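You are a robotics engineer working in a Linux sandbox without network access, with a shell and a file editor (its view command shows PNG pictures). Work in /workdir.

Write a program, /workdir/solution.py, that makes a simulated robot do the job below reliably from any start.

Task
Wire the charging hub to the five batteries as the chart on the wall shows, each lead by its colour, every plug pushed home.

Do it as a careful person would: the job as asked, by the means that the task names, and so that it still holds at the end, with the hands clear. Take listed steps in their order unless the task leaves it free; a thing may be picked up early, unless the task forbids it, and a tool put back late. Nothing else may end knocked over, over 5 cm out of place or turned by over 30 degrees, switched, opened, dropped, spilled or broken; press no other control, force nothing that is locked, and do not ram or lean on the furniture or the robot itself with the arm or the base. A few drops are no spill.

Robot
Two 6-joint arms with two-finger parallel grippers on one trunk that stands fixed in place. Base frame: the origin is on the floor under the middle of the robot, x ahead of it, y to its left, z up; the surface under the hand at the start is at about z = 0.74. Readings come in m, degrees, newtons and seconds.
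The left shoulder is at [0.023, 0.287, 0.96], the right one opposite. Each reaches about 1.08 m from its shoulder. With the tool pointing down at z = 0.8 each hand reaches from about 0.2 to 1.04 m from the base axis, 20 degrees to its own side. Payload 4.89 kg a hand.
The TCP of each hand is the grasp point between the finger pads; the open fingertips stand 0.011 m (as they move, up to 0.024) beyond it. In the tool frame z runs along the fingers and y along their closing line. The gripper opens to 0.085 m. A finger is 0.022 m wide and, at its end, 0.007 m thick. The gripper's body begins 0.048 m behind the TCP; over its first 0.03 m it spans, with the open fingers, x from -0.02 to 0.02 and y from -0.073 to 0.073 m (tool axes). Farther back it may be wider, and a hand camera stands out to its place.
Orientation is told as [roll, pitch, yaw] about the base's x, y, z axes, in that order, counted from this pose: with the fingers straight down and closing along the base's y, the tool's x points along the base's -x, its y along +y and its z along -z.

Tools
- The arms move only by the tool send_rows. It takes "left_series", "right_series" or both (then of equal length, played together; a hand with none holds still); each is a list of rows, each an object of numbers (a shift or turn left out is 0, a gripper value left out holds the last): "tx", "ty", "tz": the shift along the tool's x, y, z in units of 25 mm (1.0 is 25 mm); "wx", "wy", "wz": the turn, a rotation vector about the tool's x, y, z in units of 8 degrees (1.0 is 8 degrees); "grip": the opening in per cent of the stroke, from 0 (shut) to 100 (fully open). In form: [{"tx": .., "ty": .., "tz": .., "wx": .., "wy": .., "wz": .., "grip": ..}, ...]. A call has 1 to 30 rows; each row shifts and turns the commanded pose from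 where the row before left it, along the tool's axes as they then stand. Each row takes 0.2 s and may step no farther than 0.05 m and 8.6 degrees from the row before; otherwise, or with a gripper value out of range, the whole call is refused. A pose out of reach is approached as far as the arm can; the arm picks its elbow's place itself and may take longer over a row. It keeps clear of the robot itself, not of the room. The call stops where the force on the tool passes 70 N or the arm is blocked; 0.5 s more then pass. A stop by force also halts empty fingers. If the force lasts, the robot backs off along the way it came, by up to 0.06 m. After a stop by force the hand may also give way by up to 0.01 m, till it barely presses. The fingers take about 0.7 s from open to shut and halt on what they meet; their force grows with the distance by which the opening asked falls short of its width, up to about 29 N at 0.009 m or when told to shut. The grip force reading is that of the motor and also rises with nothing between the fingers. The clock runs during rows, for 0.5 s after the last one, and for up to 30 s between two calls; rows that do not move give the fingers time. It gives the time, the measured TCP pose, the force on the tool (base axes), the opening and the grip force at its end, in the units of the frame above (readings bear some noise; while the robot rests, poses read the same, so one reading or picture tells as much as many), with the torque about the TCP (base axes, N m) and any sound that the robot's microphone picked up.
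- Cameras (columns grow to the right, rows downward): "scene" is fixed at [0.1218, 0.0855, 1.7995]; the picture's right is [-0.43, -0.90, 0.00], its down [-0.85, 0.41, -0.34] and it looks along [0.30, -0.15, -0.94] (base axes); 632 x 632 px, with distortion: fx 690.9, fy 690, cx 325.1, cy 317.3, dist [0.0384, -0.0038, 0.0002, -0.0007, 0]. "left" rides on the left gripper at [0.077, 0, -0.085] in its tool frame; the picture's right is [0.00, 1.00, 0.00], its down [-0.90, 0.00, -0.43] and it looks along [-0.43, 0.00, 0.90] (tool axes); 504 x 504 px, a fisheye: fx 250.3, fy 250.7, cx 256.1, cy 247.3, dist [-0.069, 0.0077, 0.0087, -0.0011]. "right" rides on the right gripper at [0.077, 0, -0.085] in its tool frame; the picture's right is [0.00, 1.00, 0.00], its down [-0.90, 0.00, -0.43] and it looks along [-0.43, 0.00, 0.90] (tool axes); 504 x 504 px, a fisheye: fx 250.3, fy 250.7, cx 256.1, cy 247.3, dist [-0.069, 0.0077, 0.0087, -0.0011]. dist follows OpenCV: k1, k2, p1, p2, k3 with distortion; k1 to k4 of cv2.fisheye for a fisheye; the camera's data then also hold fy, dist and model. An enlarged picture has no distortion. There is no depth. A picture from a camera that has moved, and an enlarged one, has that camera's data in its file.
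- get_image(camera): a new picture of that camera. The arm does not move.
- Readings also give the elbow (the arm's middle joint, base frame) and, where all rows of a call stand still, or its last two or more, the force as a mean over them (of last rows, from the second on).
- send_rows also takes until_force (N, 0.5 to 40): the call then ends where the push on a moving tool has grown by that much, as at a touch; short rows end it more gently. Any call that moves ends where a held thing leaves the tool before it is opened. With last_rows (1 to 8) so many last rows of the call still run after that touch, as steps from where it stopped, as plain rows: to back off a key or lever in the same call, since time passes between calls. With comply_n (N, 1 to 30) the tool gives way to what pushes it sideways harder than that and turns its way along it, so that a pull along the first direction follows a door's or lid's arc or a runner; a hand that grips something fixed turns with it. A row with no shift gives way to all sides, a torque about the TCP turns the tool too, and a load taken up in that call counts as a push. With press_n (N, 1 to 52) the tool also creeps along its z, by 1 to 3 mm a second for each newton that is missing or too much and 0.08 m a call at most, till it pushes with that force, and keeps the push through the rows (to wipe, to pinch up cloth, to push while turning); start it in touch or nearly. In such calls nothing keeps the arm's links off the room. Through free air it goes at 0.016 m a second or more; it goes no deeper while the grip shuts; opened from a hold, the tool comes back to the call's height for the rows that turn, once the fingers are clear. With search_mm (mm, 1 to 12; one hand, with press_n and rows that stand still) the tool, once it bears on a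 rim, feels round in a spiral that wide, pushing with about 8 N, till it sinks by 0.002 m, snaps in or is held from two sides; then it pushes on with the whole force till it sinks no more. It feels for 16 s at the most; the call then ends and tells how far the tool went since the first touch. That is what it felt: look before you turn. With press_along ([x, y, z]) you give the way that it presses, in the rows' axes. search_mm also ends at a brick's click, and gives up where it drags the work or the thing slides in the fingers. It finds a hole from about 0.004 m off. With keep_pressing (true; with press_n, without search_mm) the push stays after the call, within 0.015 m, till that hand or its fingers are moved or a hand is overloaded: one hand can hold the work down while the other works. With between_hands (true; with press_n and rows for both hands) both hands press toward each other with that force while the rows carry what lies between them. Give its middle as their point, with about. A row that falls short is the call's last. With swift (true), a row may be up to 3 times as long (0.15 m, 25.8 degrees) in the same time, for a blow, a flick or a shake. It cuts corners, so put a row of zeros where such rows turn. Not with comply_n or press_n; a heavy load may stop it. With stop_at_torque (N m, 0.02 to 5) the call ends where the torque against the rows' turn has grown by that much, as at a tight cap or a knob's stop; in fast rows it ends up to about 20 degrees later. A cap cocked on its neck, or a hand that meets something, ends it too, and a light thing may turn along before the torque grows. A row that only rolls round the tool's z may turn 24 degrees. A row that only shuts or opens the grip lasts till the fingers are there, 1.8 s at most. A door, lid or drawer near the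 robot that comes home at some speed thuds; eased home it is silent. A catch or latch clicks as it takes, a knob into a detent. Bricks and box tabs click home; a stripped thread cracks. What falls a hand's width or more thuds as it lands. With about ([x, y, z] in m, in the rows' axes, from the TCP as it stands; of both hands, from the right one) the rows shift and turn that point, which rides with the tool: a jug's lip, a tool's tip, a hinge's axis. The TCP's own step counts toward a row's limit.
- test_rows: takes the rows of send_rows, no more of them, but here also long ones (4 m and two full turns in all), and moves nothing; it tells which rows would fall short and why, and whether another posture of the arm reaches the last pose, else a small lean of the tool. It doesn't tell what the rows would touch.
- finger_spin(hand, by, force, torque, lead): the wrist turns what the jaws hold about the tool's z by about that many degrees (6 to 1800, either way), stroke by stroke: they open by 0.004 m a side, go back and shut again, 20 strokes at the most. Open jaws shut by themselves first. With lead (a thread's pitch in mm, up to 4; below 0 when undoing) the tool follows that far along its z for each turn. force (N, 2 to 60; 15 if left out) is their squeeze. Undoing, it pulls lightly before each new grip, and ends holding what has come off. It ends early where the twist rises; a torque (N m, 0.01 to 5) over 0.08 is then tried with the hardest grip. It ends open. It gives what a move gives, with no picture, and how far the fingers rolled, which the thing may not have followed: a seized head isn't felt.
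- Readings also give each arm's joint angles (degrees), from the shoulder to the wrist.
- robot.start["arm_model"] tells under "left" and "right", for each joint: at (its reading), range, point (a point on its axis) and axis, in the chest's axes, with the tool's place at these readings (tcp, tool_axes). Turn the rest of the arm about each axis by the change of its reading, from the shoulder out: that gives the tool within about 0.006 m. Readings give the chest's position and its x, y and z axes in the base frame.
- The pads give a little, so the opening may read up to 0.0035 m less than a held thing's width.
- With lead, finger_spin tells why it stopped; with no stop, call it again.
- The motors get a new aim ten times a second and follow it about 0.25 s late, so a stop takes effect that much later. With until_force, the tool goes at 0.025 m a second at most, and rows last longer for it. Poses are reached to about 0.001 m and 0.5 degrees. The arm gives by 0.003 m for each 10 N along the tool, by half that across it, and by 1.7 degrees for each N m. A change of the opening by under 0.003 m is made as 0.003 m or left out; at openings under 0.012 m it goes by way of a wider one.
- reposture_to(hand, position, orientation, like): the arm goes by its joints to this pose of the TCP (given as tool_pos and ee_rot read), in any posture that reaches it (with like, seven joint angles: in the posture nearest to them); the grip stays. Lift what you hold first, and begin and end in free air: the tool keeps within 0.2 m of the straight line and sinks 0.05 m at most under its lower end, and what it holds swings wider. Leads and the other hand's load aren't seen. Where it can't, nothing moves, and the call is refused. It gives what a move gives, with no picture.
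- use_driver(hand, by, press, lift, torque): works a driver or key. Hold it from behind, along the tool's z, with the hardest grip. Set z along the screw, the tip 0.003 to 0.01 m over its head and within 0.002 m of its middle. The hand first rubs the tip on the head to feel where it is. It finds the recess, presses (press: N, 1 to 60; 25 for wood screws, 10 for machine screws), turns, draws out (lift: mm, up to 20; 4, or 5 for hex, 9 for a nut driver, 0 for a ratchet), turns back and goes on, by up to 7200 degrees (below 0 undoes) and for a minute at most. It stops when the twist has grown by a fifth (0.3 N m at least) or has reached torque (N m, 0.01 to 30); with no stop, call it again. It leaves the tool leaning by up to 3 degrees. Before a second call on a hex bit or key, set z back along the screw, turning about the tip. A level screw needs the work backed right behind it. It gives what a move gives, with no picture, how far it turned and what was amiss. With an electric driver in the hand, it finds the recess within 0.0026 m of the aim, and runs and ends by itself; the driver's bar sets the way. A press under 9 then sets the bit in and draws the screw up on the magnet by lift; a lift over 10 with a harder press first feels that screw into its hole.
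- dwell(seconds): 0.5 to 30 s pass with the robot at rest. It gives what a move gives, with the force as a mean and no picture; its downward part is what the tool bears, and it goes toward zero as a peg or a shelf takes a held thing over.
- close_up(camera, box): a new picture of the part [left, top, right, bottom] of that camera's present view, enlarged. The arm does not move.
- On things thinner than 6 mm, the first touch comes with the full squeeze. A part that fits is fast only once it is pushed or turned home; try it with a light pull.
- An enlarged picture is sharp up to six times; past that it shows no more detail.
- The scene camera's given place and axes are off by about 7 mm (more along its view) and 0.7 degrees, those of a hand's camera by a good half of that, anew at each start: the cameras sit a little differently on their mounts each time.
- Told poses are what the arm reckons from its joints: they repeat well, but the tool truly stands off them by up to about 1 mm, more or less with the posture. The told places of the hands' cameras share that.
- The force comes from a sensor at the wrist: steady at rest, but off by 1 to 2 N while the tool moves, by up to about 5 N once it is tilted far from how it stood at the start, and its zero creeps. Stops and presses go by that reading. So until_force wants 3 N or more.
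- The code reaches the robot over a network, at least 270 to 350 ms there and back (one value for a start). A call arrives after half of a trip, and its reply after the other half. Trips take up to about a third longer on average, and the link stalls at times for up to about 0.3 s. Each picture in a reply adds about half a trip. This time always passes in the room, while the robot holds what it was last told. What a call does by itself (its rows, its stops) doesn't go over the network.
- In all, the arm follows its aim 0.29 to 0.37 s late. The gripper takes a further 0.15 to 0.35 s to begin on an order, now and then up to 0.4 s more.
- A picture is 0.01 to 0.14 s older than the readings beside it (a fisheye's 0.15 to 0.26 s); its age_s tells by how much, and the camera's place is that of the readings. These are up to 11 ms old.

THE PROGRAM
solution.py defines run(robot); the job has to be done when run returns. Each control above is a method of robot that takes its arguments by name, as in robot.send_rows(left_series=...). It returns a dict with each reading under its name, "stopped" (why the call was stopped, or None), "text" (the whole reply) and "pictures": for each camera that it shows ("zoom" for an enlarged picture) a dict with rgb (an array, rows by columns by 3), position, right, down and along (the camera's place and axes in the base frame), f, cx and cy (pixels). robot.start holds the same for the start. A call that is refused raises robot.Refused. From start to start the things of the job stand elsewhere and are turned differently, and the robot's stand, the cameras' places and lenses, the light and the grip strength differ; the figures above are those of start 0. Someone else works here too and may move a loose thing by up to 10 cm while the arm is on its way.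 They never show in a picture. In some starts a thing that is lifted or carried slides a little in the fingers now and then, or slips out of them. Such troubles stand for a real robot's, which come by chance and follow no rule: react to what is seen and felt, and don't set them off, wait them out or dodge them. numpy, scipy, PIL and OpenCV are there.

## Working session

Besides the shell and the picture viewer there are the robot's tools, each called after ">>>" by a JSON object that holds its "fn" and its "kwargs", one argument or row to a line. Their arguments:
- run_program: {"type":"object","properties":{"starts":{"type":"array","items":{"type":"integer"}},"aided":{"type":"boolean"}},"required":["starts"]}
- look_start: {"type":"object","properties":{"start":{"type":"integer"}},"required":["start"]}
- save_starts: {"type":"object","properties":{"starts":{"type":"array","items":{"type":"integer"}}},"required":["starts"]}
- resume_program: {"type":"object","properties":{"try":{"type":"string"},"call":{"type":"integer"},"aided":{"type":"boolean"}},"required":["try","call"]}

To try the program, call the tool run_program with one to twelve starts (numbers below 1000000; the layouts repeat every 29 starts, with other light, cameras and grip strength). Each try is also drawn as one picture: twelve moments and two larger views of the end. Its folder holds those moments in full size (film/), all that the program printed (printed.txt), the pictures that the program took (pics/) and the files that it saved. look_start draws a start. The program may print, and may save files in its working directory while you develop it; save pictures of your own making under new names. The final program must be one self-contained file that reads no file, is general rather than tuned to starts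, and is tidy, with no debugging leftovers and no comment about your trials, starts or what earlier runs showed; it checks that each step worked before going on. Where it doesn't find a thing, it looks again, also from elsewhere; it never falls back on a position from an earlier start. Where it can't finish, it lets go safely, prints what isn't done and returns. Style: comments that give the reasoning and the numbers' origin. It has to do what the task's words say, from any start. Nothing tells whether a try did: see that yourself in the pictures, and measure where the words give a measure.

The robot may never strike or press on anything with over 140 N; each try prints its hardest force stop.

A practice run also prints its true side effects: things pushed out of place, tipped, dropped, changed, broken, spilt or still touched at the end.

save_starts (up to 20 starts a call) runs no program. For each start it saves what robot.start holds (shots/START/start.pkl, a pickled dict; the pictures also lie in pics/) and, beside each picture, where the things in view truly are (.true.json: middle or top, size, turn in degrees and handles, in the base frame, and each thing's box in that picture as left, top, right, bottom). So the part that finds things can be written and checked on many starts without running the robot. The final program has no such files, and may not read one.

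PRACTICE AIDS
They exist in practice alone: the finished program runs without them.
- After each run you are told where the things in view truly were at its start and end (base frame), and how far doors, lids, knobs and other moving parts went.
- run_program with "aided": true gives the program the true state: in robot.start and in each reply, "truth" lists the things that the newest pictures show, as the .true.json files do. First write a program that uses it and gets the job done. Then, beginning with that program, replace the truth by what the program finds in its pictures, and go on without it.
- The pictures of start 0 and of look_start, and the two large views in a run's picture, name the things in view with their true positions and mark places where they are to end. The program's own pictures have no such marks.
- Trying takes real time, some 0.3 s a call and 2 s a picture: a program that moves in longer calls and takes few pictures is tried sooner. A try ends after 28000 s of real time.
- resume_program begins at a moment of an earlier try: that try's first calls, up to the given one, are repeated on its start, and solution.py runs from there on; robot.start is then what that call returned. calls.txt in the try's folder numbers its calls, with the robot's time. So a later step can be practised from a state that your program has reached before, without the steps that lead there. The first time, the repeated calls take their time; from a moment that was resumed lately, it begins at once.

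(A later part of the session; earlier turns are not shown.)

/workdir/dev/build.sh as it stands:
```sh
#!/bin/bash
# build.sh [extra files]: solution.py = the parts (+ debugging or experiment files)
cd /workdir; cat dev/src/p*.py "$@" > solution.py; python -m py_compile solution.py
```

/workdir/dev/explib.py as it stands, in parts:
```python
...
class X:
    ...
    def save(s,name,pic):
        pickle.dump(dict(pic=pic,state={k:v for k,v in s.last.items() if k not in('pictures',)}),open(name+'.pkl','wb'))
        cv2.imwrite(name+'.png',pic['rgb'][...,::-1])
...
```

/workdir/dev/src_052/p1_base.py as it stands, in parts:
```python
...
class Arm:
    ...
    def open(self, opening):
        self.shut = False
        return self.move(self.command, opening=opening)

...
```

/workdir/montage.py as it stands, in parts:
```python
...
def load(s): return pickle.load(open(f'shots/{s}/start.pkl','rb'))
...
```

```bash
cd /workdir; cat > dev/probe1.py <<'E'

def run(robot):
    np.set_printoptions(precision=5,suppress=True,linewidth=200)
    def show(tag,r):
        print('---',tag,r.get('t'),r.get('right_tool_pos'),r.get('right_ee_rot'),r.get('right_contact_force'),r.get('right_gripper_width'),r.get('stopped'),[l for l in r.get('text','').split('\n') if 'heard' in l])
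    def truth():
        r=robot.get_image(camera='right')
        for t in r.get('truth') or []:
            if 'small plug' in t['name']: print('   ',{k:v for k,v in t.items() if k not in('box','handles')})
    show('start',robot.start)
    truth()
    R=Rotation.from_euler('xyz',robot.start['right_ee_rot'],degrees=True).as_matrix()@np.diag([-1,1,-1.])
    def rows(d,n):
        s=np.array(d)@R/0.025/n
        return [dict(tx=float(s[0]),ty=float(s[1]),tz=float(s[2]))]*n
    r=robot.dwell(seconds=1); show('dwell',r)
    r=robot.send_rows(right_series=rows((0.003,0,0),5)); show('push 3 more',r); truth()
    r=robot.send_rows(right_series=rows((0.003,0,0),5)); show('push 3 more',r); truth()
E
dev/build.sh dev/probe1.py
```

```text
(no output)
```

>>> {"fn": "resume_program", "kwargs": {
  "try": "054_start217",
  "call": 330,
  "aided": true
}}

```text
start 217: the program ran to its end; ended at 597 s after 6 calls; force stops 0; side effects: ch blue lead b is still touched; picture: runs/055_start217/film.png
truly, at the start (base frame, m): red lead middle [0.426, 0.082, 0.742]; red wide plug middle [0.482, 0.35, 0.744], turned -12.0 degrees; red small plug middle [0.374, -0.186, 0.744], turned 169.0 degrees; blue lead middle [0.302, -0.158, 0.742]; blue wide plug middle [0.29, 0.116, 0.744], turned 3.0 degrees; blue small plug middle [0.314, -0.431, 0.744], turned -177.0 degrees; yellow lead middle [0.423, -0.052, 0.742]; yellow wide plug middle [0.47, 0.219, 0.744], turned -13.0 degrees; yellow small plug middle [0.392, -0.323, 0.744], turned 174.0 degrees; green lead middle [0.36, -0.119, 0.742]; green wide plug middle [0.341, 0.155, 0.744], turned 4.0 degrees; green small plug middle [0.378, -0.391, 0.744], turned -176.0 degrees; orange lead middle [0.26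, 0.105, 0.742]; orange wide plug middle [0.269, 0.379, 0.744], turned -2.0 degrees; orange small plug middle [0.25, -0.168, 0.744], turned 178.0 degrees
truly, at the end (base frame, m): red lead middle [0.375, -0.02, 0.754]; red wide plug middle [0.477, 0.171, 0.776], turned -90.0 degrees; red small plug middle [0.475, -0.215, 0.776], turned -90.0 degrees; blue lead middle [0.357, -0.022, 0.755]; blue wide plug middle [0.477, 0.133, 0.776], turned -90.0 degrees; blue small plug middle [0.474, -0.103, 0.776], turned -90.0 degrees; yellow lead middle [0.393, -0.117, 0.753]; yellow wide plug middle [0.477, 0.095, 0.776], turned -90.0 degrees; yellow small plug middle [0.475, -0.327, 0.776], turned -90.0 degrees; green lead middle [0.341, -0.048, 0.754]; green wide plug middle [0.477, 0.057, 0.776], turned -90.0 degrees; green small plug middle [0.475, -0.159, 0.776], turned -90.0 degrees; orange lead middle [0.356, -0.103, 0.758]; orange wide plug middle [0.476, 0.019, 0.776], turned -90.0 degrees; orange small plug middle [0.475, -0.271, 0.776], turned -90.0 degrees
46], 'yaw': -90.0, 'tilt': 90, 'foot_top_z': [0.771, 0.781]}
    {'name': 'blue small plug', 'centre': [0.474, -0.103, 0.776], 'size': [0.013, 0.009, 0.046], 'yaw': -90.0, 'tilt': 89, 'foot_top_z': [0.771, 0.781]}
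    {'name': 'yellow small plug', 'centre': [0.475, -0.327, 0.776], 'size': [0.013, 0.009, 0.046], 'yaw': -90.0, 'tilt': 90, 'foot_top_z': [0.771, 0.781]}
    {'name': 'green small plug', 'centre': [0.475, -0.159, 0.776], 'size': [0.013, 0.009, 0.046], 'yaw': -90.0, 'tilt': 91, 'foot_top_z': [0.77, 0.781]}
    {'name': 'orange small plug', 'centre': [0.475, -0.271, 0.776], 'size': [0.013, 0.009, 0.046], 'yaw': -90.0, 'tilt': 90, 'foot_top_z': [0.771, 0.781]}
--- dwell 591.5 [0.4733, -0.1025, 0.7942] [-0.6, 5.4, 0.0] [-5.0, -0.8, 1.4] 0.0128 None []
--- push 3 more 593.5 [0.4734, -0.1026, 0.7942] [-0.5, 5.3, 0.1] [-13.7, 0.1, 2.2] 0.0128 None []
    {'name': 'red small plug', 'centre': [0.475, -0.215, 0.776], 'size': [0.013, 0.009, 0.046], 'yaw': -90.0, 'tilt': 90, 'foot_top_z': [0.771, 0.781]}
    {'name': 'blue small plug', 'centre': [0.474, -0.103, 0.776], 'size': [0.013, 0.009, 0.046], 'yaw': -90.0, 'tilt': 89, 'foot_top_z': [0.771, 0.781]}
    {'name': 'yellow small plug', 'centre': [0.475, -0.327, 0.776], 'size': [0.013, 0.009, 0.046], 'yaw': -90.0, 'tilt': 90, 'foot_top_z': [0.771, 0.781]}
    {'name': 'green small plug', 'centre': [0.475, -0.159, 0.776], 'size': [0.013, 0.009, 0.046], 'yaw': -90.0, 'tilt': 91, 'foot_top_z': [0.77, 0.781]}
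    {'name': 'orange small plug', 'centre': [0.475, -0.271, 0.776], 'size': [0.013, 0.009, 0.046], 'yaw': -90.0, 'tilt': 90, 'foot_top_z': [0.771, 0.781]}
--- push 3 more 596.2 [0.4737, -0.1027, 0.794] [-0.5, 4.8, 0.3] [-20.4, 1.4, 0.7] 0.0128 None []
    {'name': 'red small plug', 'centre': [0.475, -0.215, 0.776], 'size': [0.013, 0.009, 0.046], 'yaw': -90.0, 'tilt': 90, 'foot_top_z': [0.771, 0.781]}
    {'name': 'blue small plug', 'centre': [0.474, -0.103, 0.776], 'size': [0.013, 0.009, 0.046], 'yaw': -90.0, 'tilt': 90, 'foot_top_z': [0.771, 0.781]}
    {'name': 'yellow small plug', 'centre': [0.475, -0.327, 0.776], 'size': [0.013, 0.009, 0.046], 'yaw': -90.0, 'tilt': 90, 'foot_top_z': [0.771, 0.781]}
    {'name': 'green small plug', 'centre': [0.475, -0.159, 0.776], 'size': [0.013, 0.009, 0.046], 'yaw': -90.0, 'tilt': 91, 'foot_top_z': [0.77, 0.781]}
    {'name': 'orange small plug', 'centre': [0.475, -0.271, 0.776], 'size': [0.013, 0.009, 0.046], 'yaw': -90.0, 'tilt': 90, 'foot_top_z': [0.771, 0.781]}
```

```bash
cd /workdir; cp dev/solution_053.py solution.py; md5sum solution.py; cut -c1-260 runs/055_start217/printed.txt | head -10
```

```text
d93a3adba3f4fdae1b624016916a0b68  solution.py
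--- start 589.1 [0.4736, -0.1025, 0.794] [-0.7, 4.9, 0.2] [-1.1, 0.9, -3.3] 0.0128 stopped in row 14 (right hand): the force on the tool changed by as much as was asked; the commanded pose now lies on the row's line, as far along as the tool got ['heard: snap'
    {'name': 'red small plug', 'centre': [0.475, -0.215, 0.776], 'size': [0.013, 0.009, 0.046], 'yaw': -90.0, 'tilt': 90, 'foot_top_z': [0.771, 0.781]}
    {'name': 'blue small plug', 'centre': [0.474, -0.103, 0.776], 'size': [0.013, 0.009, 0.046], 'yaw': -90.0, 'tilt': 89, 'foot_top_z': [0.771, 0.781]}
    {'name': 'yellow small plug', 'centre': [0.475, -0.327, 0.776], 'size': [0.013, 0.009, 0.046], 'yaw': -90.0, 'tilt': 90, 'foot_top_z': [0.771, 0.781]}
    {'name': 'green small plug', 'centre': [0.475, -0.159, 0.776], 'size': [0.013, 0.009, 0.046], 'yaw': -90.0, 'tilt': 91, 'foot_top_z': [0.77, 0.781]}
    {'name': 'orange small plug', 'centre': [0.475, -0.271, 0.776], 'size': [0.013, 0.009, 0.046], 'yaw': -90.0, 'tilt': 90, 'foot_top_z': [0.771, 0.781]}
--- dwell 591.5 [0.4733, -0.1025, 0.7942] [-0.6, 5.4, 0.0] [-5.0, -0.8, 1.4] 0.0128 None []
--- push 3 more 593.5 [0.4734, -0.1026, 0.7942] [-0.5, 5.3, 0.1] [-13.7, 0.1, 2.2] 0.0128 None []
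    {'name': 'red small plug', 'centre': [0.475, -0.215, 0.776], 'size': [0.013, 0.009, 0.046], 'yaw': -90.0, 'tilt': 90, 'foot_top_z': [0.771, 0.781]}
    {'name': 'blue small plug', 'centre': [0.474, -0.103, 0.776], 'size': [0.013, 0.009, 0.046], 'yaw': -90.0, 'tilt': 89, 'foot_top_z': [0.771, 0.781]}
```

>>> {"fn": "run_program", "kwargs": {
  "starts": [221,222,223,224,225,226,227,228,229,230]
}}

```text
start 221: the program ran to its end; ended at 540 s after 315 calls; force stops 0; side effects: none; picture: runs/056_start221/film.png
truly, at the start (base frame, m): red lead middle [0.355, 0.118, 0.743]; red wide plug middle [0.305, 0.388, 0.744], turned 11.0 degrees; red small plug middle [0.407, -0.149, 0.744], turned -176.0 degrees; blue lead middle [0.331, -0.027, 0.744]; blue wide plug middle [0.374, 0.241, 0.744], turned 1.0 degrees; blue small plug middle [0.254, -0.287, 0.744], turned 170.0 degrees; yellow lead middle [0.38, 0.005, 0.742]; yellow wide plug middle [0.393, 0.278, 0.744], turned -4.0 degrees; yellow small plug middle [0.37, -0.265, 0.744], turned -180.0 degrees; green lead middle [0.273, 0.056, 0.742]; green wide plug middle [0.218, 0.322, 0.744], turned 1.0 degrees; green small plug middle [0.334, -0.207, 0.744], turned -179.0 degrees; orange lead middle [0.258, 0.044, 0.743]; orange wide plug middle [0.288, 0.315, 0.744], turned -4.0 degrees; orange small plug middle [0.245, -0.227, 0.744], turned 175.0 degrees
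truly, at the end (base frame, m): red lead middle [0.326, 0.081, 0.751]; red wide plug middle [0.427, 0.271, 0.776], turned -90.0 degrees; red small plug middle [0.425, -0.115, 0.776], turned -90.0 degrees; blue lead middle [0.294, 0.109, 0.754]; blue wide plug middle [0.427, 0.233, 0.776], turned -90.0 degrees; blue small plug middle [0.425, -0.003, 0.776], turned -90.0 degrees; yellow lead middle [0.346, -0.014, 0.751]; yellow wide plug middle [0.426, 0.195, 0.776], turned -90.0 degrees; yellow small plug middle [0.425, -0.227, 0.776], turned -90.0 degrees; green lead middle [0.291, 0.04, 0.755]; green wide plug middle [0.427, 0.157, 0.776], turned -90.0 degrees; green small plug middle [0.425, -0.059, 0.776], turned -90.0 degrees; orange lead middle [0.299, -0.024, 0.755]; orange wide plug middle [0.427, 0.119, 0.776], turned -90.0 degrees; orange small plug middle [0.425, -0.171, 0.776], turned -90.0 degrees

start 222: the program ran to its end; ended at 653 s after 365 calls; force stops 0; side effects: none; picture: runs/056_start222/film.png
truly, at the start (base frame, m): red lead middle [0.416, 0.021, 0.742]; red wide plug middle [0.422, 0.296, 0.744], turned -1.0 degrees; red small plug middle [0.411, -0.252, 0.744], turned 180.0 degrees; blue lead middle [0.325, -0.126, 0.742]; blue wide plug middle [0.318, 0.148, 0.744], turned 2.0 degrees; blue small plug middle [0.333, -0.399, 0.744], turned -178.0 degrees; yellow lead middle [0.472, -0.128, 0.742]; yellow wide plug middle [0.476, 0.146, 0.745], turned 6.0 degrees; yellow small plug middle [0.461, -0.401, 0.744], turned 178.0 degrees; green lead middle [0.51, 0.003, 0.743]; green wide plug middle [0.5, 0.277, 0.744], turned 2.0 degrees; green small plug middle [0.519, -0.27, 0.744], turned -178.0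 degrees; orange lead middle [0.477, 0.084, 0.742]; orange wide plug middle [0.533, 0.351, 0.744], turned -11.0 degrees; orange small plug middle [0.437, -0.184, 0.744], turned -178.0 degrees
truly, at the end (base frame, m): red lead middle [0.43, -0.033, 0.754]; red wide plug middle [0.526, 0.171, 0.776], turned -90.0 degrees; red small plug middle [0.525, -0.215, 0.776], turned -90.0 degrees; blue lead middle [0.393, 0.014, 0.754]; blue wide plug middle [0.526, 0.133, 0.776], turned -90.0 degrees; blue small plug middle [0.525, -0.103, 0.776], turned -90.0 degrees; yellow lead middle [0.443, -0.116, 0.752]; yellow wide plug middle [0.527, 0.095, 0.776], turned -90.0 degrees; yellow small plug middle [0.525, -0.327, 0.776], turned -90.0 degrees; green lead middle [0.416, -0.101, 0.753]; green wide plug middle [0.526, 0.057, 0.776], turned -90.0 degrees; green small plug middle [0.525, -0.159, 0.776], turned -90.0 degrees; orange lead middle [0.421, -0.095, 0.756]; orange wide plug middle [0.527, 0.019, 0.776], turned -90.0 degrees; orange small plug middle [0.525, -0.271, 0.776], turned -90.0 degrees

start 223: the program ran to its end; ended at 470 s after 263 calls; force stops 0; side effects: none; picture: runs/056_start223/film.png
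truly, at the start (base frame, m): red lead middle [0.368, 0.091, 0.742]; red wide plug middle [0.358, 0.364, 0.744], turned 3.0 degrees; red small plug middle [0.333, -0.174, 0.744], turned 159.0 degrees; blue lead middle [0.267, -0.037, 0.742]; blue wide plug middle [0.267, 0.237, 0.744], turned 0.0 degrees; blue small plug middle [0.268, -0.311, 0.744], turned -180.0 degrees; yellow lead middle [0.421, -0.064, 0.743]; yellow wide plug middle [0.41, 0.193, 0.744], turned -25.0 degrees; yellow small plug middle [0.418, -0.327, 0.744], turned 169.0 degrees; green lead middle [0.421, 0.016, 0.742]; green wide plug middle [0.452, 0.289, 0.744], turned -7.0 degrees; green small plug middle [0.39, -0.255, 0.744], turned 173.0 degrees; orange lead middle [0.31, 0.084, 0.742]; orange wide plug middle [0.305, 0.358, 0.744], turned 1.0 degrees; orange small plug middle [0.302, -0.189, 0.744], turned 173.0 degrees
truly, at the end (base frame, m): red lead middle [0.375, 0.03, 0.755]; red wide plug middle [0.477, 0.221, 0.776], turned -90.0 degrees; red small plug middle [0.475, -0.165, 0.776], turned -90.0 degrees; blue lead middle [0.342, 0.064, 0.755]; blue wide plug middle [0.476, 0.183, 0.775], turned -90.0 degrees; blue small plug middle [0.475, -0.053, 0.776], turned -90.0 degrees; yellow lead middle [0.391, -0.066, 0.754]; yellow wide plug middle [0.476, 0.145, 0.776], turned -90.0 degrees; yellow small plug middle [0.475, -0.277, 0.776], turned -90.0 degrees; green lead middle [0.356, -0.033, 0.753]; green wide plug middle [0.477, 0.107, 0.776], turned -90.0 degrees; green small plug middle [0.475, -0.109, 0.776], turned -90.0 degrees; orange lead middle [0.349, -0.077, 0.754]; orange wide plug middle [0.477, 0.069, 0.776], turned -90.0 degrees; orange small plug middle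 [0.475, -0.221, 0.776], turned -90.0 degrees

start 224: the program ran to its end; ended at 503 s after 286 calls; force stops 0; side effects: none; picture: runs/056_start224/film.png
truly, at the start (base frame, m): red lead middle [0.41, 0.008, 0.742]; red wide plug middle [0.398, 0.282, 0.744], turned 2.0 degrees; red small plug middle [0.422, -0.265, 0.744], turned -177.0 degrees; blue lead middle [0.247, -0.183, 0.742]; blue wide plug middle [0.207, 0.089, 0.744], turned 9.0 degrees; blue small plug middle [0.29, -0.453, 0.744], turned -171.0 degrees; yellow lead middle [0.378, -0.138, 0.742]; yellow wide plug middle [0.379, 0.136, 0.744], turned 4.0 degrees; yellow small plug middle [0.367, -0.411, 0.744], turned 177.0 degrees; green lead middle [0.313, -0.095, 0.742]; green wide plug middle [0.301, 0.18, 0.744], turned 3.0 degrees; green small plug middle [0.325, -0.368, 0.744], turned -178.0 degrees; orange lead middle [0.262, -0.083, 0.742]; orange wide plug middle [0.228, 0.188, 0.744], turned 5.0 degrees; orange small plug middle [0.34, -0.341, 0.745], turned -151.0 degrees
truly, at the end (base frame, m): red lead middle [0.333, -0.02, 0.752]; red wide plug middle [0.427, 0.171, 0.776], turned -90.0 degrees; red small plug middle [0.425, -0.215, 0.776], turned -90.0 degrees; blue lead middle [0.293, 0.015, 0.755]; blue wide plug middle [0.427, 0.133, 0.776], turned -90.0 degrees; blue small plug middle [0.425, -0.103, 0.776], turned -90.0 degrees; yellow lead middle [0.34, -0.113, 0.754]; yellow wide plug middle [0.426, 0.095, 0.776], turned -90.0 degrees; yellow small plug middle [0.425, -0.327, 0.776], turned -90.0 degrees; green lead middle [0.301, -0.086, 0.755]; green wide plug middle [0.427, 0.057, 0.776], turned -90.0 degrees; green small plug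 middle [0.425, -0.159, 0.776], turned -90.0 degrees; orange lead middle [0.299, -0.124, 0.754]; orange wide plug middle [0.427, 0.019, 0.776], turned -90.0 degrees; orange small plug middle [0.425, -0.271, 0.776], turned -90.0 degrees

start 225: the program ran to its end; ended at 483 s after 283 calls; force stops 0; side effects: none; picture: runs/056_start225/film.png
truly, at the start (base frame, m): red lead middle [0.24, 0.034, 0.742]; red wide plug middle [0.276, 0.304, 0.744], turned 6.0 degrees; red small plug middle [0.206, -0.237, 0.744], turned 174.0 degrees; blue lead middle [0.361, -0.035, 0.742]; blue wide plug middle [0.332, 0.238, 0.744], turned 7.0 degrees; blue small plug middle [0.396, -0.306, 0.745], turned -168.0 degrees; yellow lead middle [0.391, -0.189, 0.742]; yellow wide plug middle [0.409, 0.085, 0.744], turned -3.0 degrees; yellow small plug middle [0.379, -0.46, 0.744], turned 180.0 degrees; green lead middle [0.258, -0.121, 0.743]; green wide plug middle [0.211, 0.145, 0.744], turned -3.0 degrees; green small plug middle [0.295, -0.389, 0.744], turned -170.0 degrees; orange lead middle [0.27, 0.009, 0.743]; orange wide plug middle [0.219, 0.278, 0.744], turned 10.0 degrees; orange small plug middle [0.313, -0.26, 0.744], turned -170.0 degrees
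truly, at the end (base frame, m): red lead middle [0.323, -0.071, 0.758]; red wide plug middle [0.426, 0.121, 0.776], turned -90.0 degrees; red small plug middle [0.425, -0.265, 0.776], turned -90.0 degrees; blue lead middle [0.312, -0.065, 0.754]; blue wide plug middle [0.427, 0.083, 0.776], turned -90.0 degrees; blue small plug middle [0.425, -0.153, 0.776], turned -90.0 degrees; yellow lead middle [0.344, -0.167, 0.752]; yellow wide plug middle [0.427, 0.045, 0.776], turned -90.0 degrees; yellow small plug middle [0.425, -0.377, 0.776], turned -90.0 degrees; green lead middle [0.302, -0.134, 0.753]; green wide plug middle [0.427, 0.007, 0.776], turned -90.0 degrees; green small plug middle [0.425, -0.209, 0.776], turned -90.0 degrees; orange lead middle [0.301, -0.178, 0.754]; orange wide plug middle [0.426, -0.031, 0.776], turned -90.0 degrees; orange small plug middle [0.425, -0.321, 0.776], turned -90.0 degrees

start 226: the program ran to its end; ended at 543 s after 302 calls; force stops 0; side effects: none; picture: runs/056_start226/film.png
truly, at the start (base frame, m): red lead middle [0.413, -0.169, 0.742]; red wide plug middle [0.422, 0.105, 0.744], turned -2.0 degrees; red small plug middle [0.404, -0.442, 0.744], turned 178.0 degrees; blue lead middle [0.222, -0.16, 0.742]; blue wide plug middle [0.23, 0.114, 0.744], turned -3.0 degrees; blue small plug middle [0.215, -0.433, 0.744], turned 178.0 degrees; yellow lead middle [0.371, -0.037, 0.742]; yellow wide plug middle [0.392, 0.236, 0.744], turned -4.0 degrees; yellow small plug middle [0.35, -0.31, 0.744], turned 176.0 degrees; green lead middle [0.313, -0.196, 0.743]; green wide plug middle [0.247, 0.066, 0.745], turned 29.0 degrees; green small plug middle [0.337, -0.467, 0.744], turned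 -176.0 degrees; orange lead middle [0.291, -0.02, 0.742]; orange wide plug middle [0.324, 0.252, 0.744], turned -7.0 degrees; orange small plug middle [0.259, -0.291, 0.744], turned 173.0 degrees
truly, at the end (base frame, m): red lead middle [0.327, -0.071, 0.752]; red wide plug middle [0.426, 0.121, 0.776], turned -90.0 degrees; red small plug middle [0.425, -0.265, 0.776], turned -90.0 degrees; blue lead middle [0.292, -0.034, 0.756]; blue wide plug middle [0.426, 0.083, 0.776], turned -90.0 degrees; blue small plug middle [0.425, -0.153, 0.776], turned -90.0 degrees; yellow lead middle [0.341, -0.164, 0.754]; yellow wide plug middle [0.426, 0.045, 0.776], turned -90.0 degrees; yellow small plug middle [0.425, -0.377, 0.776], turned -90.0 degrees; green lead middle [0.292, -0.106, 0.754]; green wide plug middle [0.426, 0.007, 0.776], turned -90.0 degrees; green small plug middle [0.425, -0.209, 0.776], turned -90.0 degrees; orange lead middle [0.3, -0.178, 0.755]; orange wide plug middle [0.427, -0.031, 0.776], turned -90.0 degrees; orange small plug middle [0.425, -0.321, 0.776], turned -90.0 degrees

start 227: the program ran to its end; ended at 491 s after 297 calls; force stops 0; side effects: none; picture: runs/056_start227/film.png
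truly, at the start (base frame, m): red lead middle [0.496, 0.036, 0.742]; red wide plug middle [0.496, 0.311, 0.744], turned -5.0 degrees; red small plug middle [0.501, -0.237, 0.744], turned -177.0 degrees; blue lead middle [0.338, -0.042, 0.742]; blue wide plug middle [0.316, 0.232, 0.744], turned 4.0 degrees; blue small plug middle [0.359, -0.314, 0.744], turned -176.0 degrees; yellow lead middle [0.459, -0.022, 0.743]; yellow wide plug middle [0.506, 0.247, 0.745], turned -16.0 degrees; yellow small plug middle [0.452, -0.29, 0.744], turned -166.0 degrees; green lead middle [0.449, -0.036, 0.742]; green wide plug middle [0.402, 0.234, 0.744], turned 10.0 degrees; green small plug middle [0.496, -0.305, 0.744], turned -170.0 degrees; orange lead middle [0.393, 0.142, 0.742]; orange wide plug middle [0.371, 0.415, 0.744], turned 5.0 degrees; orange small plug middle [0.416, -0.131, 0.744], turned -175.0 degrees
truly, at the end (base frame, m): red lead middle [0.425, 0.028, 0.753]; red wide plug middle [0.526, 0.221, 0.776], turned -90.0 degrees; red small plug middle [0.525, -0.165, 0.776], turned -90.0 degrees; blue lead middle [0.393, 0.065, 0.756]; blue wide plug middle [0.526, 0.183, 0.776], turned -90.0 degrees; blue small plug middle [0.525, -0.053, 0.776], turned -90.0 degrees; yellow lead middle [0.44, -0.065, 0.756]; yellow wide plug middle [0.527, 0.145, 0.776], turned -90.0 degrees; yellow small plug middle [0.525, -0.277, 0.776], turned -90.0 degrees; green lead middle [0.399, -0.023, 0.753]; green wide plug middle [0.526, 0.107, 0.776], turned -90.0 degrees; green small plug middle [0.525, -0.109, 0.776], turned -90.0 degrees; orange lead middle [0.4, -0.084, 0.755]; orange wide plug middle [0.526, 0.069, 0.776], turned -90.0 degrees; orange small plug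 middle [0.525, -0.221, 0.776], turned -90.0 degrees

start 228: the program ran to its end; ended at 483 s after 263 calls; force stops 0; side effects: none; picture: runs/056_start228/film.png
truly, at the start (base frame, m): red lead middle [0.373, 0.002, 0.742]; red wide plug middle [0.369, 0.276, 0.744], turned 1.0 degrees; red small plug middle [0.378, -0.272, 0.744], turned -179.0 degrees; blue lead middle [0.311, -0.049, 0.742]; blue wide plug middle [0.316, 0.226, 0.744], turned -1.0 degrees; blue small plug middle [0.309, -0.322, 0.744], turned 179.0 degrees; yellow lead middle [0.412, -0.074, 0.742]; yellow wide plug middle [0.427, 0.2, 0.744], turned -3.0 degrees; yellow small plug middle [0.397, -0.347, 0.744], turned 177.0 degrees; green lead middle [0.322, -0.152, 0.743]; green wide plug middle [0.256, 0.111, 0.744], turned 26.0 degrees; green small plug middle [0.348, -0.423, 0.744], turned -175.0 degrees; orange lead middle [0.206, -0.004, 0.742]; orange wide plug middle [0.207, 0.27, 0.744], turned 0.0 degrees; orange small plug middle [0.206, -0.277, 0.744], turned 180.0 degrees
truly, at the end (base frame, m): red lead middle [0.328, -0.072, 0.751]; red wide plug middle [0.426, 0.121, 0.776], turned -90.0 degrees; red small plug middle [0.425, -0.265, 0.776], turned -90.0 degrees; blue lead middle [0.299, -0.058, 0.753]; blue wide plug middle [0.426, 0.083, 0.776], turned -90.0 degrees; blue small plug middle [0.425, -0.153, 0.776], turned -90.0 degrees; yellow lead middle [0.341, -0.164, 0.754]; yellow wide plug middle [0.426, 0.045, 0.776], turned -90.0 degrees; yellow small plug middle [0.425, -0.377, 0.776], turned -90.0 degrees; green lead middle [0.292, -0.087, 0.753]; green wide plug middle [0.426, 0.007, 0.776], turned -90.0 degrees; green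 small plug middle [0.425, -0.209, 0.776], turned -90.0 degrees; orange lead middle [0.299, -0.173, 0.755]; orange wide plug middle [0.427, -0.031, 0.776], turned -90.0 degrees; orange small plug middle [0.425, -0.321, 0.775], turned -90.0 degrees

start 229: the program ran to its end; ended at 495 s after 271 calls; force stops 0; side effects: ch orange lead b on the floor; picture: runs/056_start229/film.png
truly, at the start (base frame, m): red lead middle [0.476, -0.175, 0.742]; red wide plug middle [0.476, 0.099, 0.744], turned 0.0 degrees; red small plug middle [0.476, -0.449, 0.744], turned -180.0 degrees; blue lead middle [0.273, -0.159, 0.742]; blue wide plug middle [0.255, 0.115, 0.744], turned 4.0 degrees; blue small plug middle [0.291, -0.431, 0.744], turned -176.0 degrees; yellow lead middle [0.405, -0.058, 0.742]; yellow wide plug middle [0.396, 0.216, 0.744], turned 2.0 degrees; yellow small plug middle [0.413, -0.331, 0.744], turned -178.0 degrees; green lead middle [0.367, -0.125, 0.742]; green wide plug middle [0.358, 0.15, 0.744], turned 2.0 degrees; green small plug middle [0.376, -0.398, 0.744], turned -178.0 degrees; orange lead middle [0.292, 0.011, 0.742]; orange wide plug middle [0.288, 0.286, 0.744], turned 1.0 degrees; orange small plug middle [0.296, -0.262, 0.744], turned -179.0 degrees
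truly, at the end (base frame, m): red lead middle [0.379, -0.073, 0.752]; red wide plug middle [0.476, 0.121, 0.776], turned -90.0 degrees; red small plug middle [0.475, -0.265, 0.776], turned -90.0 degrees; blue lead middle [0.346, -0.04, 0.753]; blue wide plug middle [0.476, 0.083, 0.776], turned -90.0 degrees; blue small plug middle [0.475, -0.153, 0.776], turned -90.0 degrees; yellow lead middle [0.391, -0.165, 0.753]; yellow wide plug middle [0.477, 0.045, 0.776], turned -90.0 degrees; yellow small plug middle [0.475, -0.377, 0.776], turned -90.0 degrees; green lead middle [0.341, -0.101, 0.754]; green wide plug middle [0.476, 0.007, 0.776], turned -90.0 degrees; green small plug middle [0.475, -0.209, 0.776], turned -90.0 degrees; orange lead middle [0.235, 0.358, 0.013]
Stopped early: some plugs could not be found, gripped or pushed home.
Not done: the orange lead's wide plug is not home in its port.
Not done: the orange lead's small plug is not home in its port.

start 230: the program ran to its end; ended at 523 s after 297 calls; force stops 0; side effects: none; picture: runs/056_start230/film.png
truly, at the start (base frame, m): red lead middle [0.421, 0.058, 0.742]; red wide plug middle [0.43, 0.332, 0.744], turned -2.0 degrees; red small plug middle [0.426, -0.215, 0.744], turned -172.0 degrees; blue lead middle [0.219, -0.081, 0.742]; blue wide plug middle [0.219, 0.194, 0.744], turned 0.0 degrees; blue small plug middle [0.219, -0.354, 0.744], turned -180.0 degrees; yellow lead middle [0.393, -0.028, 0.742]; yellow wide plug middle [0.361, 0.245, 0.744], turned 7.0 degrees; yellow small plug middle [0.425, -0.299, 0.744], turned -173.0 degrees; green lead middle [0.312, -0.176, 0.742]; green wide plug middle [0.291, 0.098, 0.744], turned 4.0 degrees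; green small plug middle [0.333, -0.449, 0.744], turned -176.0 degrees; orange lead middle [0.263, 0.034, 0.742]; orange wide plug middle [0.277, 0.308, 0.744], turned -3.0 degrees; orange small plug middle [0.249, -0.239, 0.744], turned 177.0 degrees
truly, at the end (base frame, m): red lead middle [0.333, -0.068, 0.752]; red wide plug middle [0.426, 0.121, 0.776], turned -90.0 degrees; red small plug middle [0.425, -0.265, 0.776], turned -90.0 degrees; blue lead middle [0.292, -0.035, 0.756]; blue wide plug middle [0.426, 0.083, 0.776], turned -90.0 degrees; blue small plug middle [0.425, -0.153, 0.776], turned -90.0 degrees; yellow lead middle [0.34, -0.166, 0.753]; yellow wide plug middle [0.426, 0.045, 0.776], turned -90.0 degrees; yellow small plug middle [0.425, -0.377, 0.776], turned -90.0 degrees; green lead middle [0.292, -0.1, 0.754]; green wide plug middle [0.426, 0.007, 0.776], turned -90.0 degrees; green small plug middle [0.425, -0.209, 0.776], turned -90.0 degrees; orange lead middle [0.3, -0.179, 0.755]; orange wide plug middle [0.427, -0.031, 0.776], turned -90.0 degrees; orange small plug middle [0.425, -0.321, 0.776], turned -90.0 degrees
```

View /workdir/runs/056_start229/film.png

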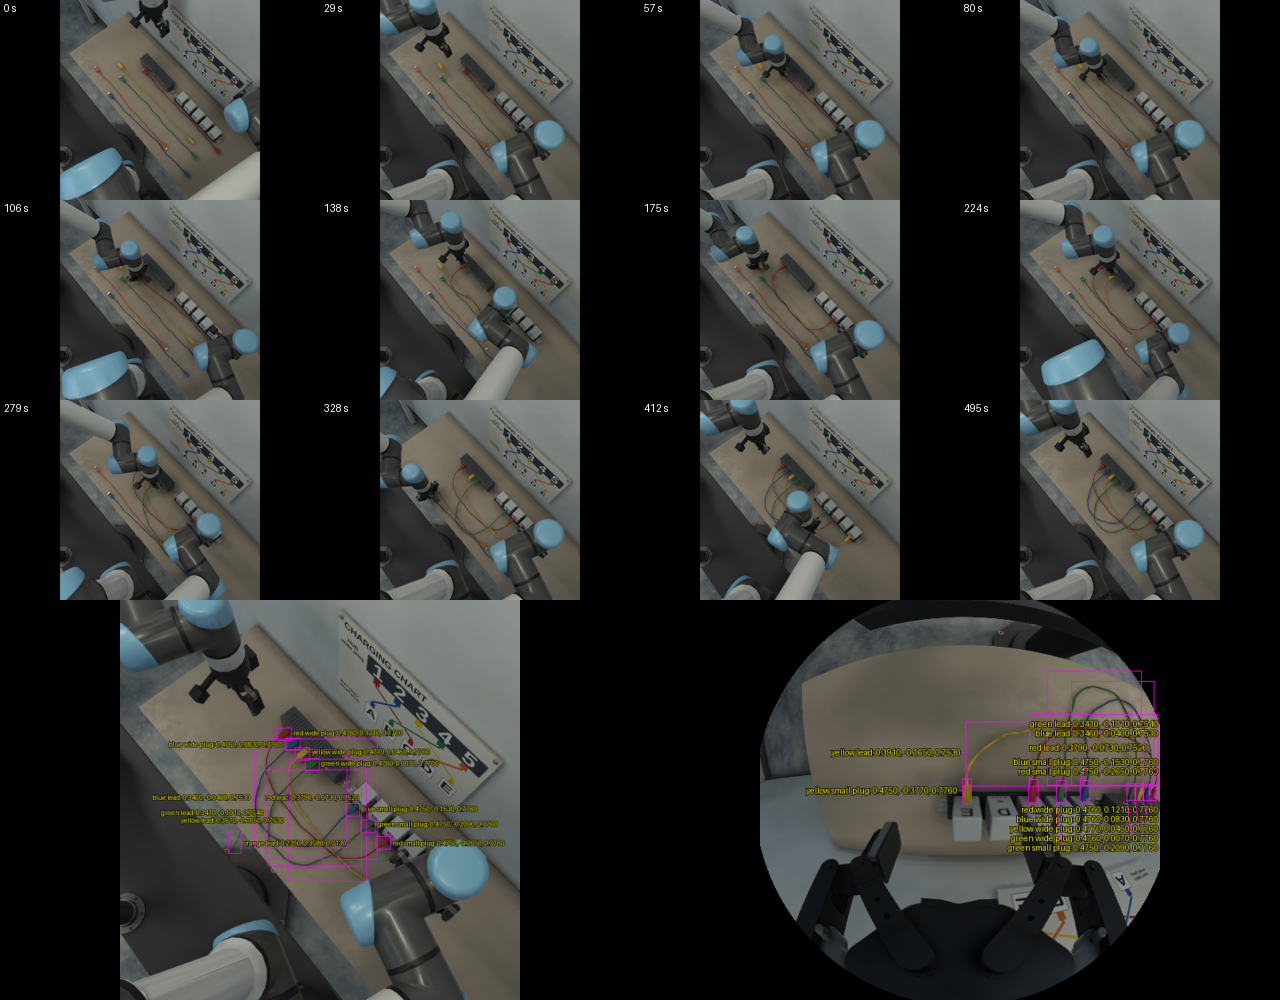

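```bash
cd /workdir; cat dev/tops.py; python - <<'E'
import glob,json,os
for f in sorted(glob.glob('runs/056_start229/pics/*.json')):
    j=json.load(open(f))
    n=os.path.basename(f)[:-5]
    if 'position' in j: print(n,[round(x,3) for x in j['position']],[round(x,2) for x in j['along']],j.get('t',''))
E
```

```text
import sys
exec(open('/workdir/dev/off.py').read())
run=sys.argv[1]; ns=[int(a) for a in sys.argv[3:]]
ims=[]
for n in ns:
    j,loose=offline_job(run,n)
    im=top_image(j)
    im=cv2.resize(im,None,fx=1.7,fy=1.7,interpolation=cv2.INTER_CUBIC)
    cv2.putText(im,f'{run} v{n}',(5,20),0,0.6,(255,255,255),2)
    ims.append(im)
sheet(ims,1,sys.argv[2])
000_left [0.477, 0.084, 1.169] [0.43, -0.0, -0.9] 
000_right [0.515, -0.391, 1.116] [0.43, -0.0, -0.9] 
000_scene [0.247, -0.333, 1.789] [0.18, 0.21, -0.96] 
001_left [0.477, 0.084, 1.169] [0.43, -0.0, -0.9] 
002_right [0.515, -0.391, 1.116] [0.43, -0.0, -0.9] 
004_left [0.332, 0.041, 0.927] [0.78, -0.0, -0.62] 
005_right [0.332, -0.27, 0.926] [0.78, -0.0, -0.62] 
008_zoom [0.379, -0.04, 0.915] [0.62, 0.44, -0.65] 
009_zoom [0.382, -0.346, 0.907] [0.62, 0.43, -0.65] 
011_zoom [0.41, 0.041, 0.921] [0.57, -0.0, -0.82] 
012_zoom [0.412, -0.265, 0.912] [0.57, -0.0, -0.82] 
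015_zoom [0.379, 0.121, 0.915] [0.62, -0.43, -0.65] 
016_zoom [0.381, -0.184, 0.907] [0.62, -0.44, -0.65] 
018_zoom [0.372, 0.1, 0.921] [0.67, -0.28, -0.69] 
019_zoom [0.373, -0.207, 0.911] [0.68, -0.28, -0.68] 
022_zoom [0.315, 0.042, 0.975] [0.72, -0.01, -0.69] 
023_zoom [0.317, -0.265, 0.967] [0.72, -0.0, -0.69] 
025_zoom [0.371, -0.017, 0.919] [0.68, 0.28, -0.68] 
026_zoom [0.374, -0.325, 0.911] [0.68, 0.27, -0.68] 
029_left [0.344, 0.164, 1.055] [0.44, -0.0, -0.9] 
030_right [0.344, -0.384, 1.053] [0.43, 0.0, -0.9] 
034_zoom [0.383, -0.109, 1.243] [0.76, -0.0, -0.65] 
036_left [0.345, 0.164, 1.055] [0.42, 0.0, -0.91] 
037_right [0.344, -0.384, 1.054] [0.43, 0.0, -0.9] 
041_zoom [0.394, 0.096, 0.95] [0.43, 0.01, -0.9] 
051_left [0.344, 0.164, 1.055] [0.43, -0.0, -0.9] 
052_right [0.344, -0.385, 1.054] [0.43, 0.0, -0.9] 
056_zoom [0.383, 0.095, 0.95] [0.43, -0.01, -0.9] 
066_left [0.344, 0.163, 1.055] [0.43, 0.0, -0.9] 
067_right [0.344, -0.385, 1.054] [0.43, 0.0, -0.9] 
071_zoom [0.436, 0.013, 0.95] [-0.05, 0.43, -0.9] 
082_zoom [0.474, -0.363, 0.948] [-0.0, -0.43, -0.9] 
093_zoom [0.373, 0.121, 0.882] [0.43, -0.0, -0.9] 
106_zoom [0.375, -0.264, 0.879] [0.43, -0.0, -0.9] 
115_left [0.345, 0.164, 1.056] [0.43, 0.0, -0.9] 
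116_right [0.343, -0.384, 1.054] [0.43, 0.0, -0.9] 
120_zoom [0.4, 0.13, 0.95] [-0.02, 0.43, -0.9] 
129_zoom [0.411, -0.249, 0.949] [-0.0, -0.43, -0.9] 
140_zoom [0.374, 0.045, 0.883] [0.42, -0.0, -0.91] 
152_zoom [0.374, -0.376, 0.879] [0.43, -0.0, -0.9] 
161_left [0.344, 0.164, 1.055] [0.43, 0.0, -0.9] 
162_right [0.343, -0.384, 1.054] [0.43, 0.0, -0.9] 
165_zoom [0.353, 0.064, 0.95] [0.02, 0.43, -0.9] 
174_zoom [0.369, -0.316, 0.949] [0.02, -0.43, -0.9] 
184_zoom [0.373, 0.007, 0.883] [0.43, -0.01, -0.91] 
196_zoom [0.374, -0.208, 0.878] [0.44, -0.0, -0.9] 
205_left [0.344, 0.164, 1.056] [0.43, -0.0, -0.9] 
206_right [0.344, -0.382, 1.054] [0.43, -0.01, -0.9] 
209_zoom [0.259, 0.031, 0.951] [-0.02, 0.43, -0.9] 
218_zoom [0.308, -0.347, 0.948] [-0.18, -0.44, -0.88] 
228_zoom [0.372, 0.083, 0.882] [0.43, -0.0, -0.9] 
239_zoom [0.378, -0.141, 0.883] [0.41, -0.1, -0.91] 
249_left [0.344, 0.164, 1.055] [0.43, 0.0, -0.9] 
250_right [0.343, -0.383, 1.054] [0.43, -0.0, -0.9] 
251_zoom [0.343, -0.383, 1.054] [0.43, -0.0, -0.9] 
254_zoom [0.367, -0.207, 0.917] [0.63, 0.32, -0.7] 
270_left [0.344, 0.163, 1.055] [0.43, 0.0, -0.9] 
271_right [0.344, -0.384, 1.054] [0.43, -0.0, -0.9] 
275_zoom [0.357, -0.267, 0.949] [-0.07, -0.42, -0.9] 
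286_zoom [0.374, -0.152, 0.879] [0.44, 0.0, -0.9] 
294_left [0.344, 0.164, 1.055] [0.43, 0.0, -0.9] 
295_right [0.344, -0.384, 1.054] [0.43, 0.0, -0.9] 
297_left [0.395, 0.064, 1.145] [0.43, 0.0, -0.9] 
298_right [0.393, -0.283, 1.144] [0.43, -0.0, -0.9] 
302_zoom [0.397, 0.043, 0.954] [0.53, -0.0, -0.85] 
303_zoom [0.397, 0.044, 0.954] [0.54, -0.0, -0.84] 
304_zoom [0.397, 0.044, 0.954] [0.54, -0.0, -0.84] 
305_zoom [0.397, 0.044, 0.954] [0.54, -0.0, -0.84] 
306_zoom [0.397, 0.044, 0.954] [0.54, -0.0, -0.84] 
307_zoom [0.397, -0.264, 0.952] [0.53, 0.0, -0.85] 
308_zoom [0.397, -0.264, 0.952] [0.53, 0.0, -0.85] 
309_zoom [0.397, -0.264, 0.952] [0.53, 0.0, -0.85] 
310_zoom [0.397, -0.264, 0.952] [0.53, 0.0, -0.85] 
311_zoom [0.397, -0.264, 0.952] [0.53, 0.0, -0.85] 
```

```bash
cd /workdir; ls runs/056_start229/film; python - <<'E'
from PIL import Image, ImageDraw
import glob,os
d='runs/056_start229/'
fs=[d+'pics/205_left.png',d+'pics/206_right.png',d+'pics/209_zoom.png',d+'pics/218_zoom.png',glob.glob(d+'film/09*')[0],d+'pics/228_zoom.png',d+'pics/249_left.png',d+'pics/250_right.png']
ims=[Image.open(f).convert('RGB').resize((500,500)) for f in fs]
M=Image.new('RGB',(500*4,1000))
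for i,im in enumerate(ims):
    ImageDraw.Draw(im).text((4,4),os.path.basename(fs[i]),fill='white'); M.paste(im,((i%4)*500,(i//4)*500))
M.save('v/a.png')
E
sed -n 175,240p runs/056_start229/calls.txt | tr '\n' ';'
```

```text
00_0s.png
01_29s.png
02_57s.png
03_80s.png
04_106s.png
05_138s.png
06_175s.png
07_224s.png
08_279s.png
09_328s.png
10_412s.png
11_495s.png
175 317.8 s send_rows;176 318.2 s close_up;177 319.2 s test_rows;178 321.0 s send_rows;179 324.3 s send_rows;180 325.8 s send_rows;181 327.4 s send_rows;182 327.9 s test_rows;183 332.1 s send_rows;184 332.4 s close_up;185 333.6 s test_rows;186 335.4 s send_rows;187 338.8 s send_rows;188 340.4 s send_rows;189 342.0 s send_rows;190 346.7 s send_rows;191 347.1 s test_rows;192 349.1 s send_rows;193 349.6 s close_up;194 351.2 s send_rows;195 352.4 s send_rows;196 355.9 s send_rows;197 359.9 s send_rows;198 362.0 s send_rows;199 363.6 s send_rows;200 365.3 s send_rows;201 365.7 s test_rows;202 368.1 s send_rows;203 368.6 s close_up;204 370.2 s send_rows;205 371.4 s send_rows;206 374.5 s send_rows;207 378.6 s send_rows;208 380.2 s send_rows;209 382.3 s send_rows;210 383.9 s send_rows;211 386.3 s send_rows;212 386.8 s get_image;213 387.4 s get_image;214 388.2 s close_up;215 389.8 s test_rows;216 392.4 s send_rows;217 392.7 s close_up;218 394.2 s test_rows;219 394.5 s test_rows;220 396.3 s send_rows;221 399.1 s send_rows;222 400.7 s send_rows;223 402.6 s send_rows;224 405.6 s send_rows;225 406.2 s test_rows;226 412.1 s send_rows;227 420.4 s send_rows;228 424.4 s send_rows;229 426.0 s send_rows;230 427.6 s send_rows;231 431.8 s send_rows;232 432.2 s get_image;233 432.9 s get_image;234 433.9 s test_rows;235 438.1 s send_rows;236 438.6 s close_up;237 439.4 s test_rows;238 441.2 s send_rows;239 444.5 s send_rows;240 445.9 s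 send_rows;
```

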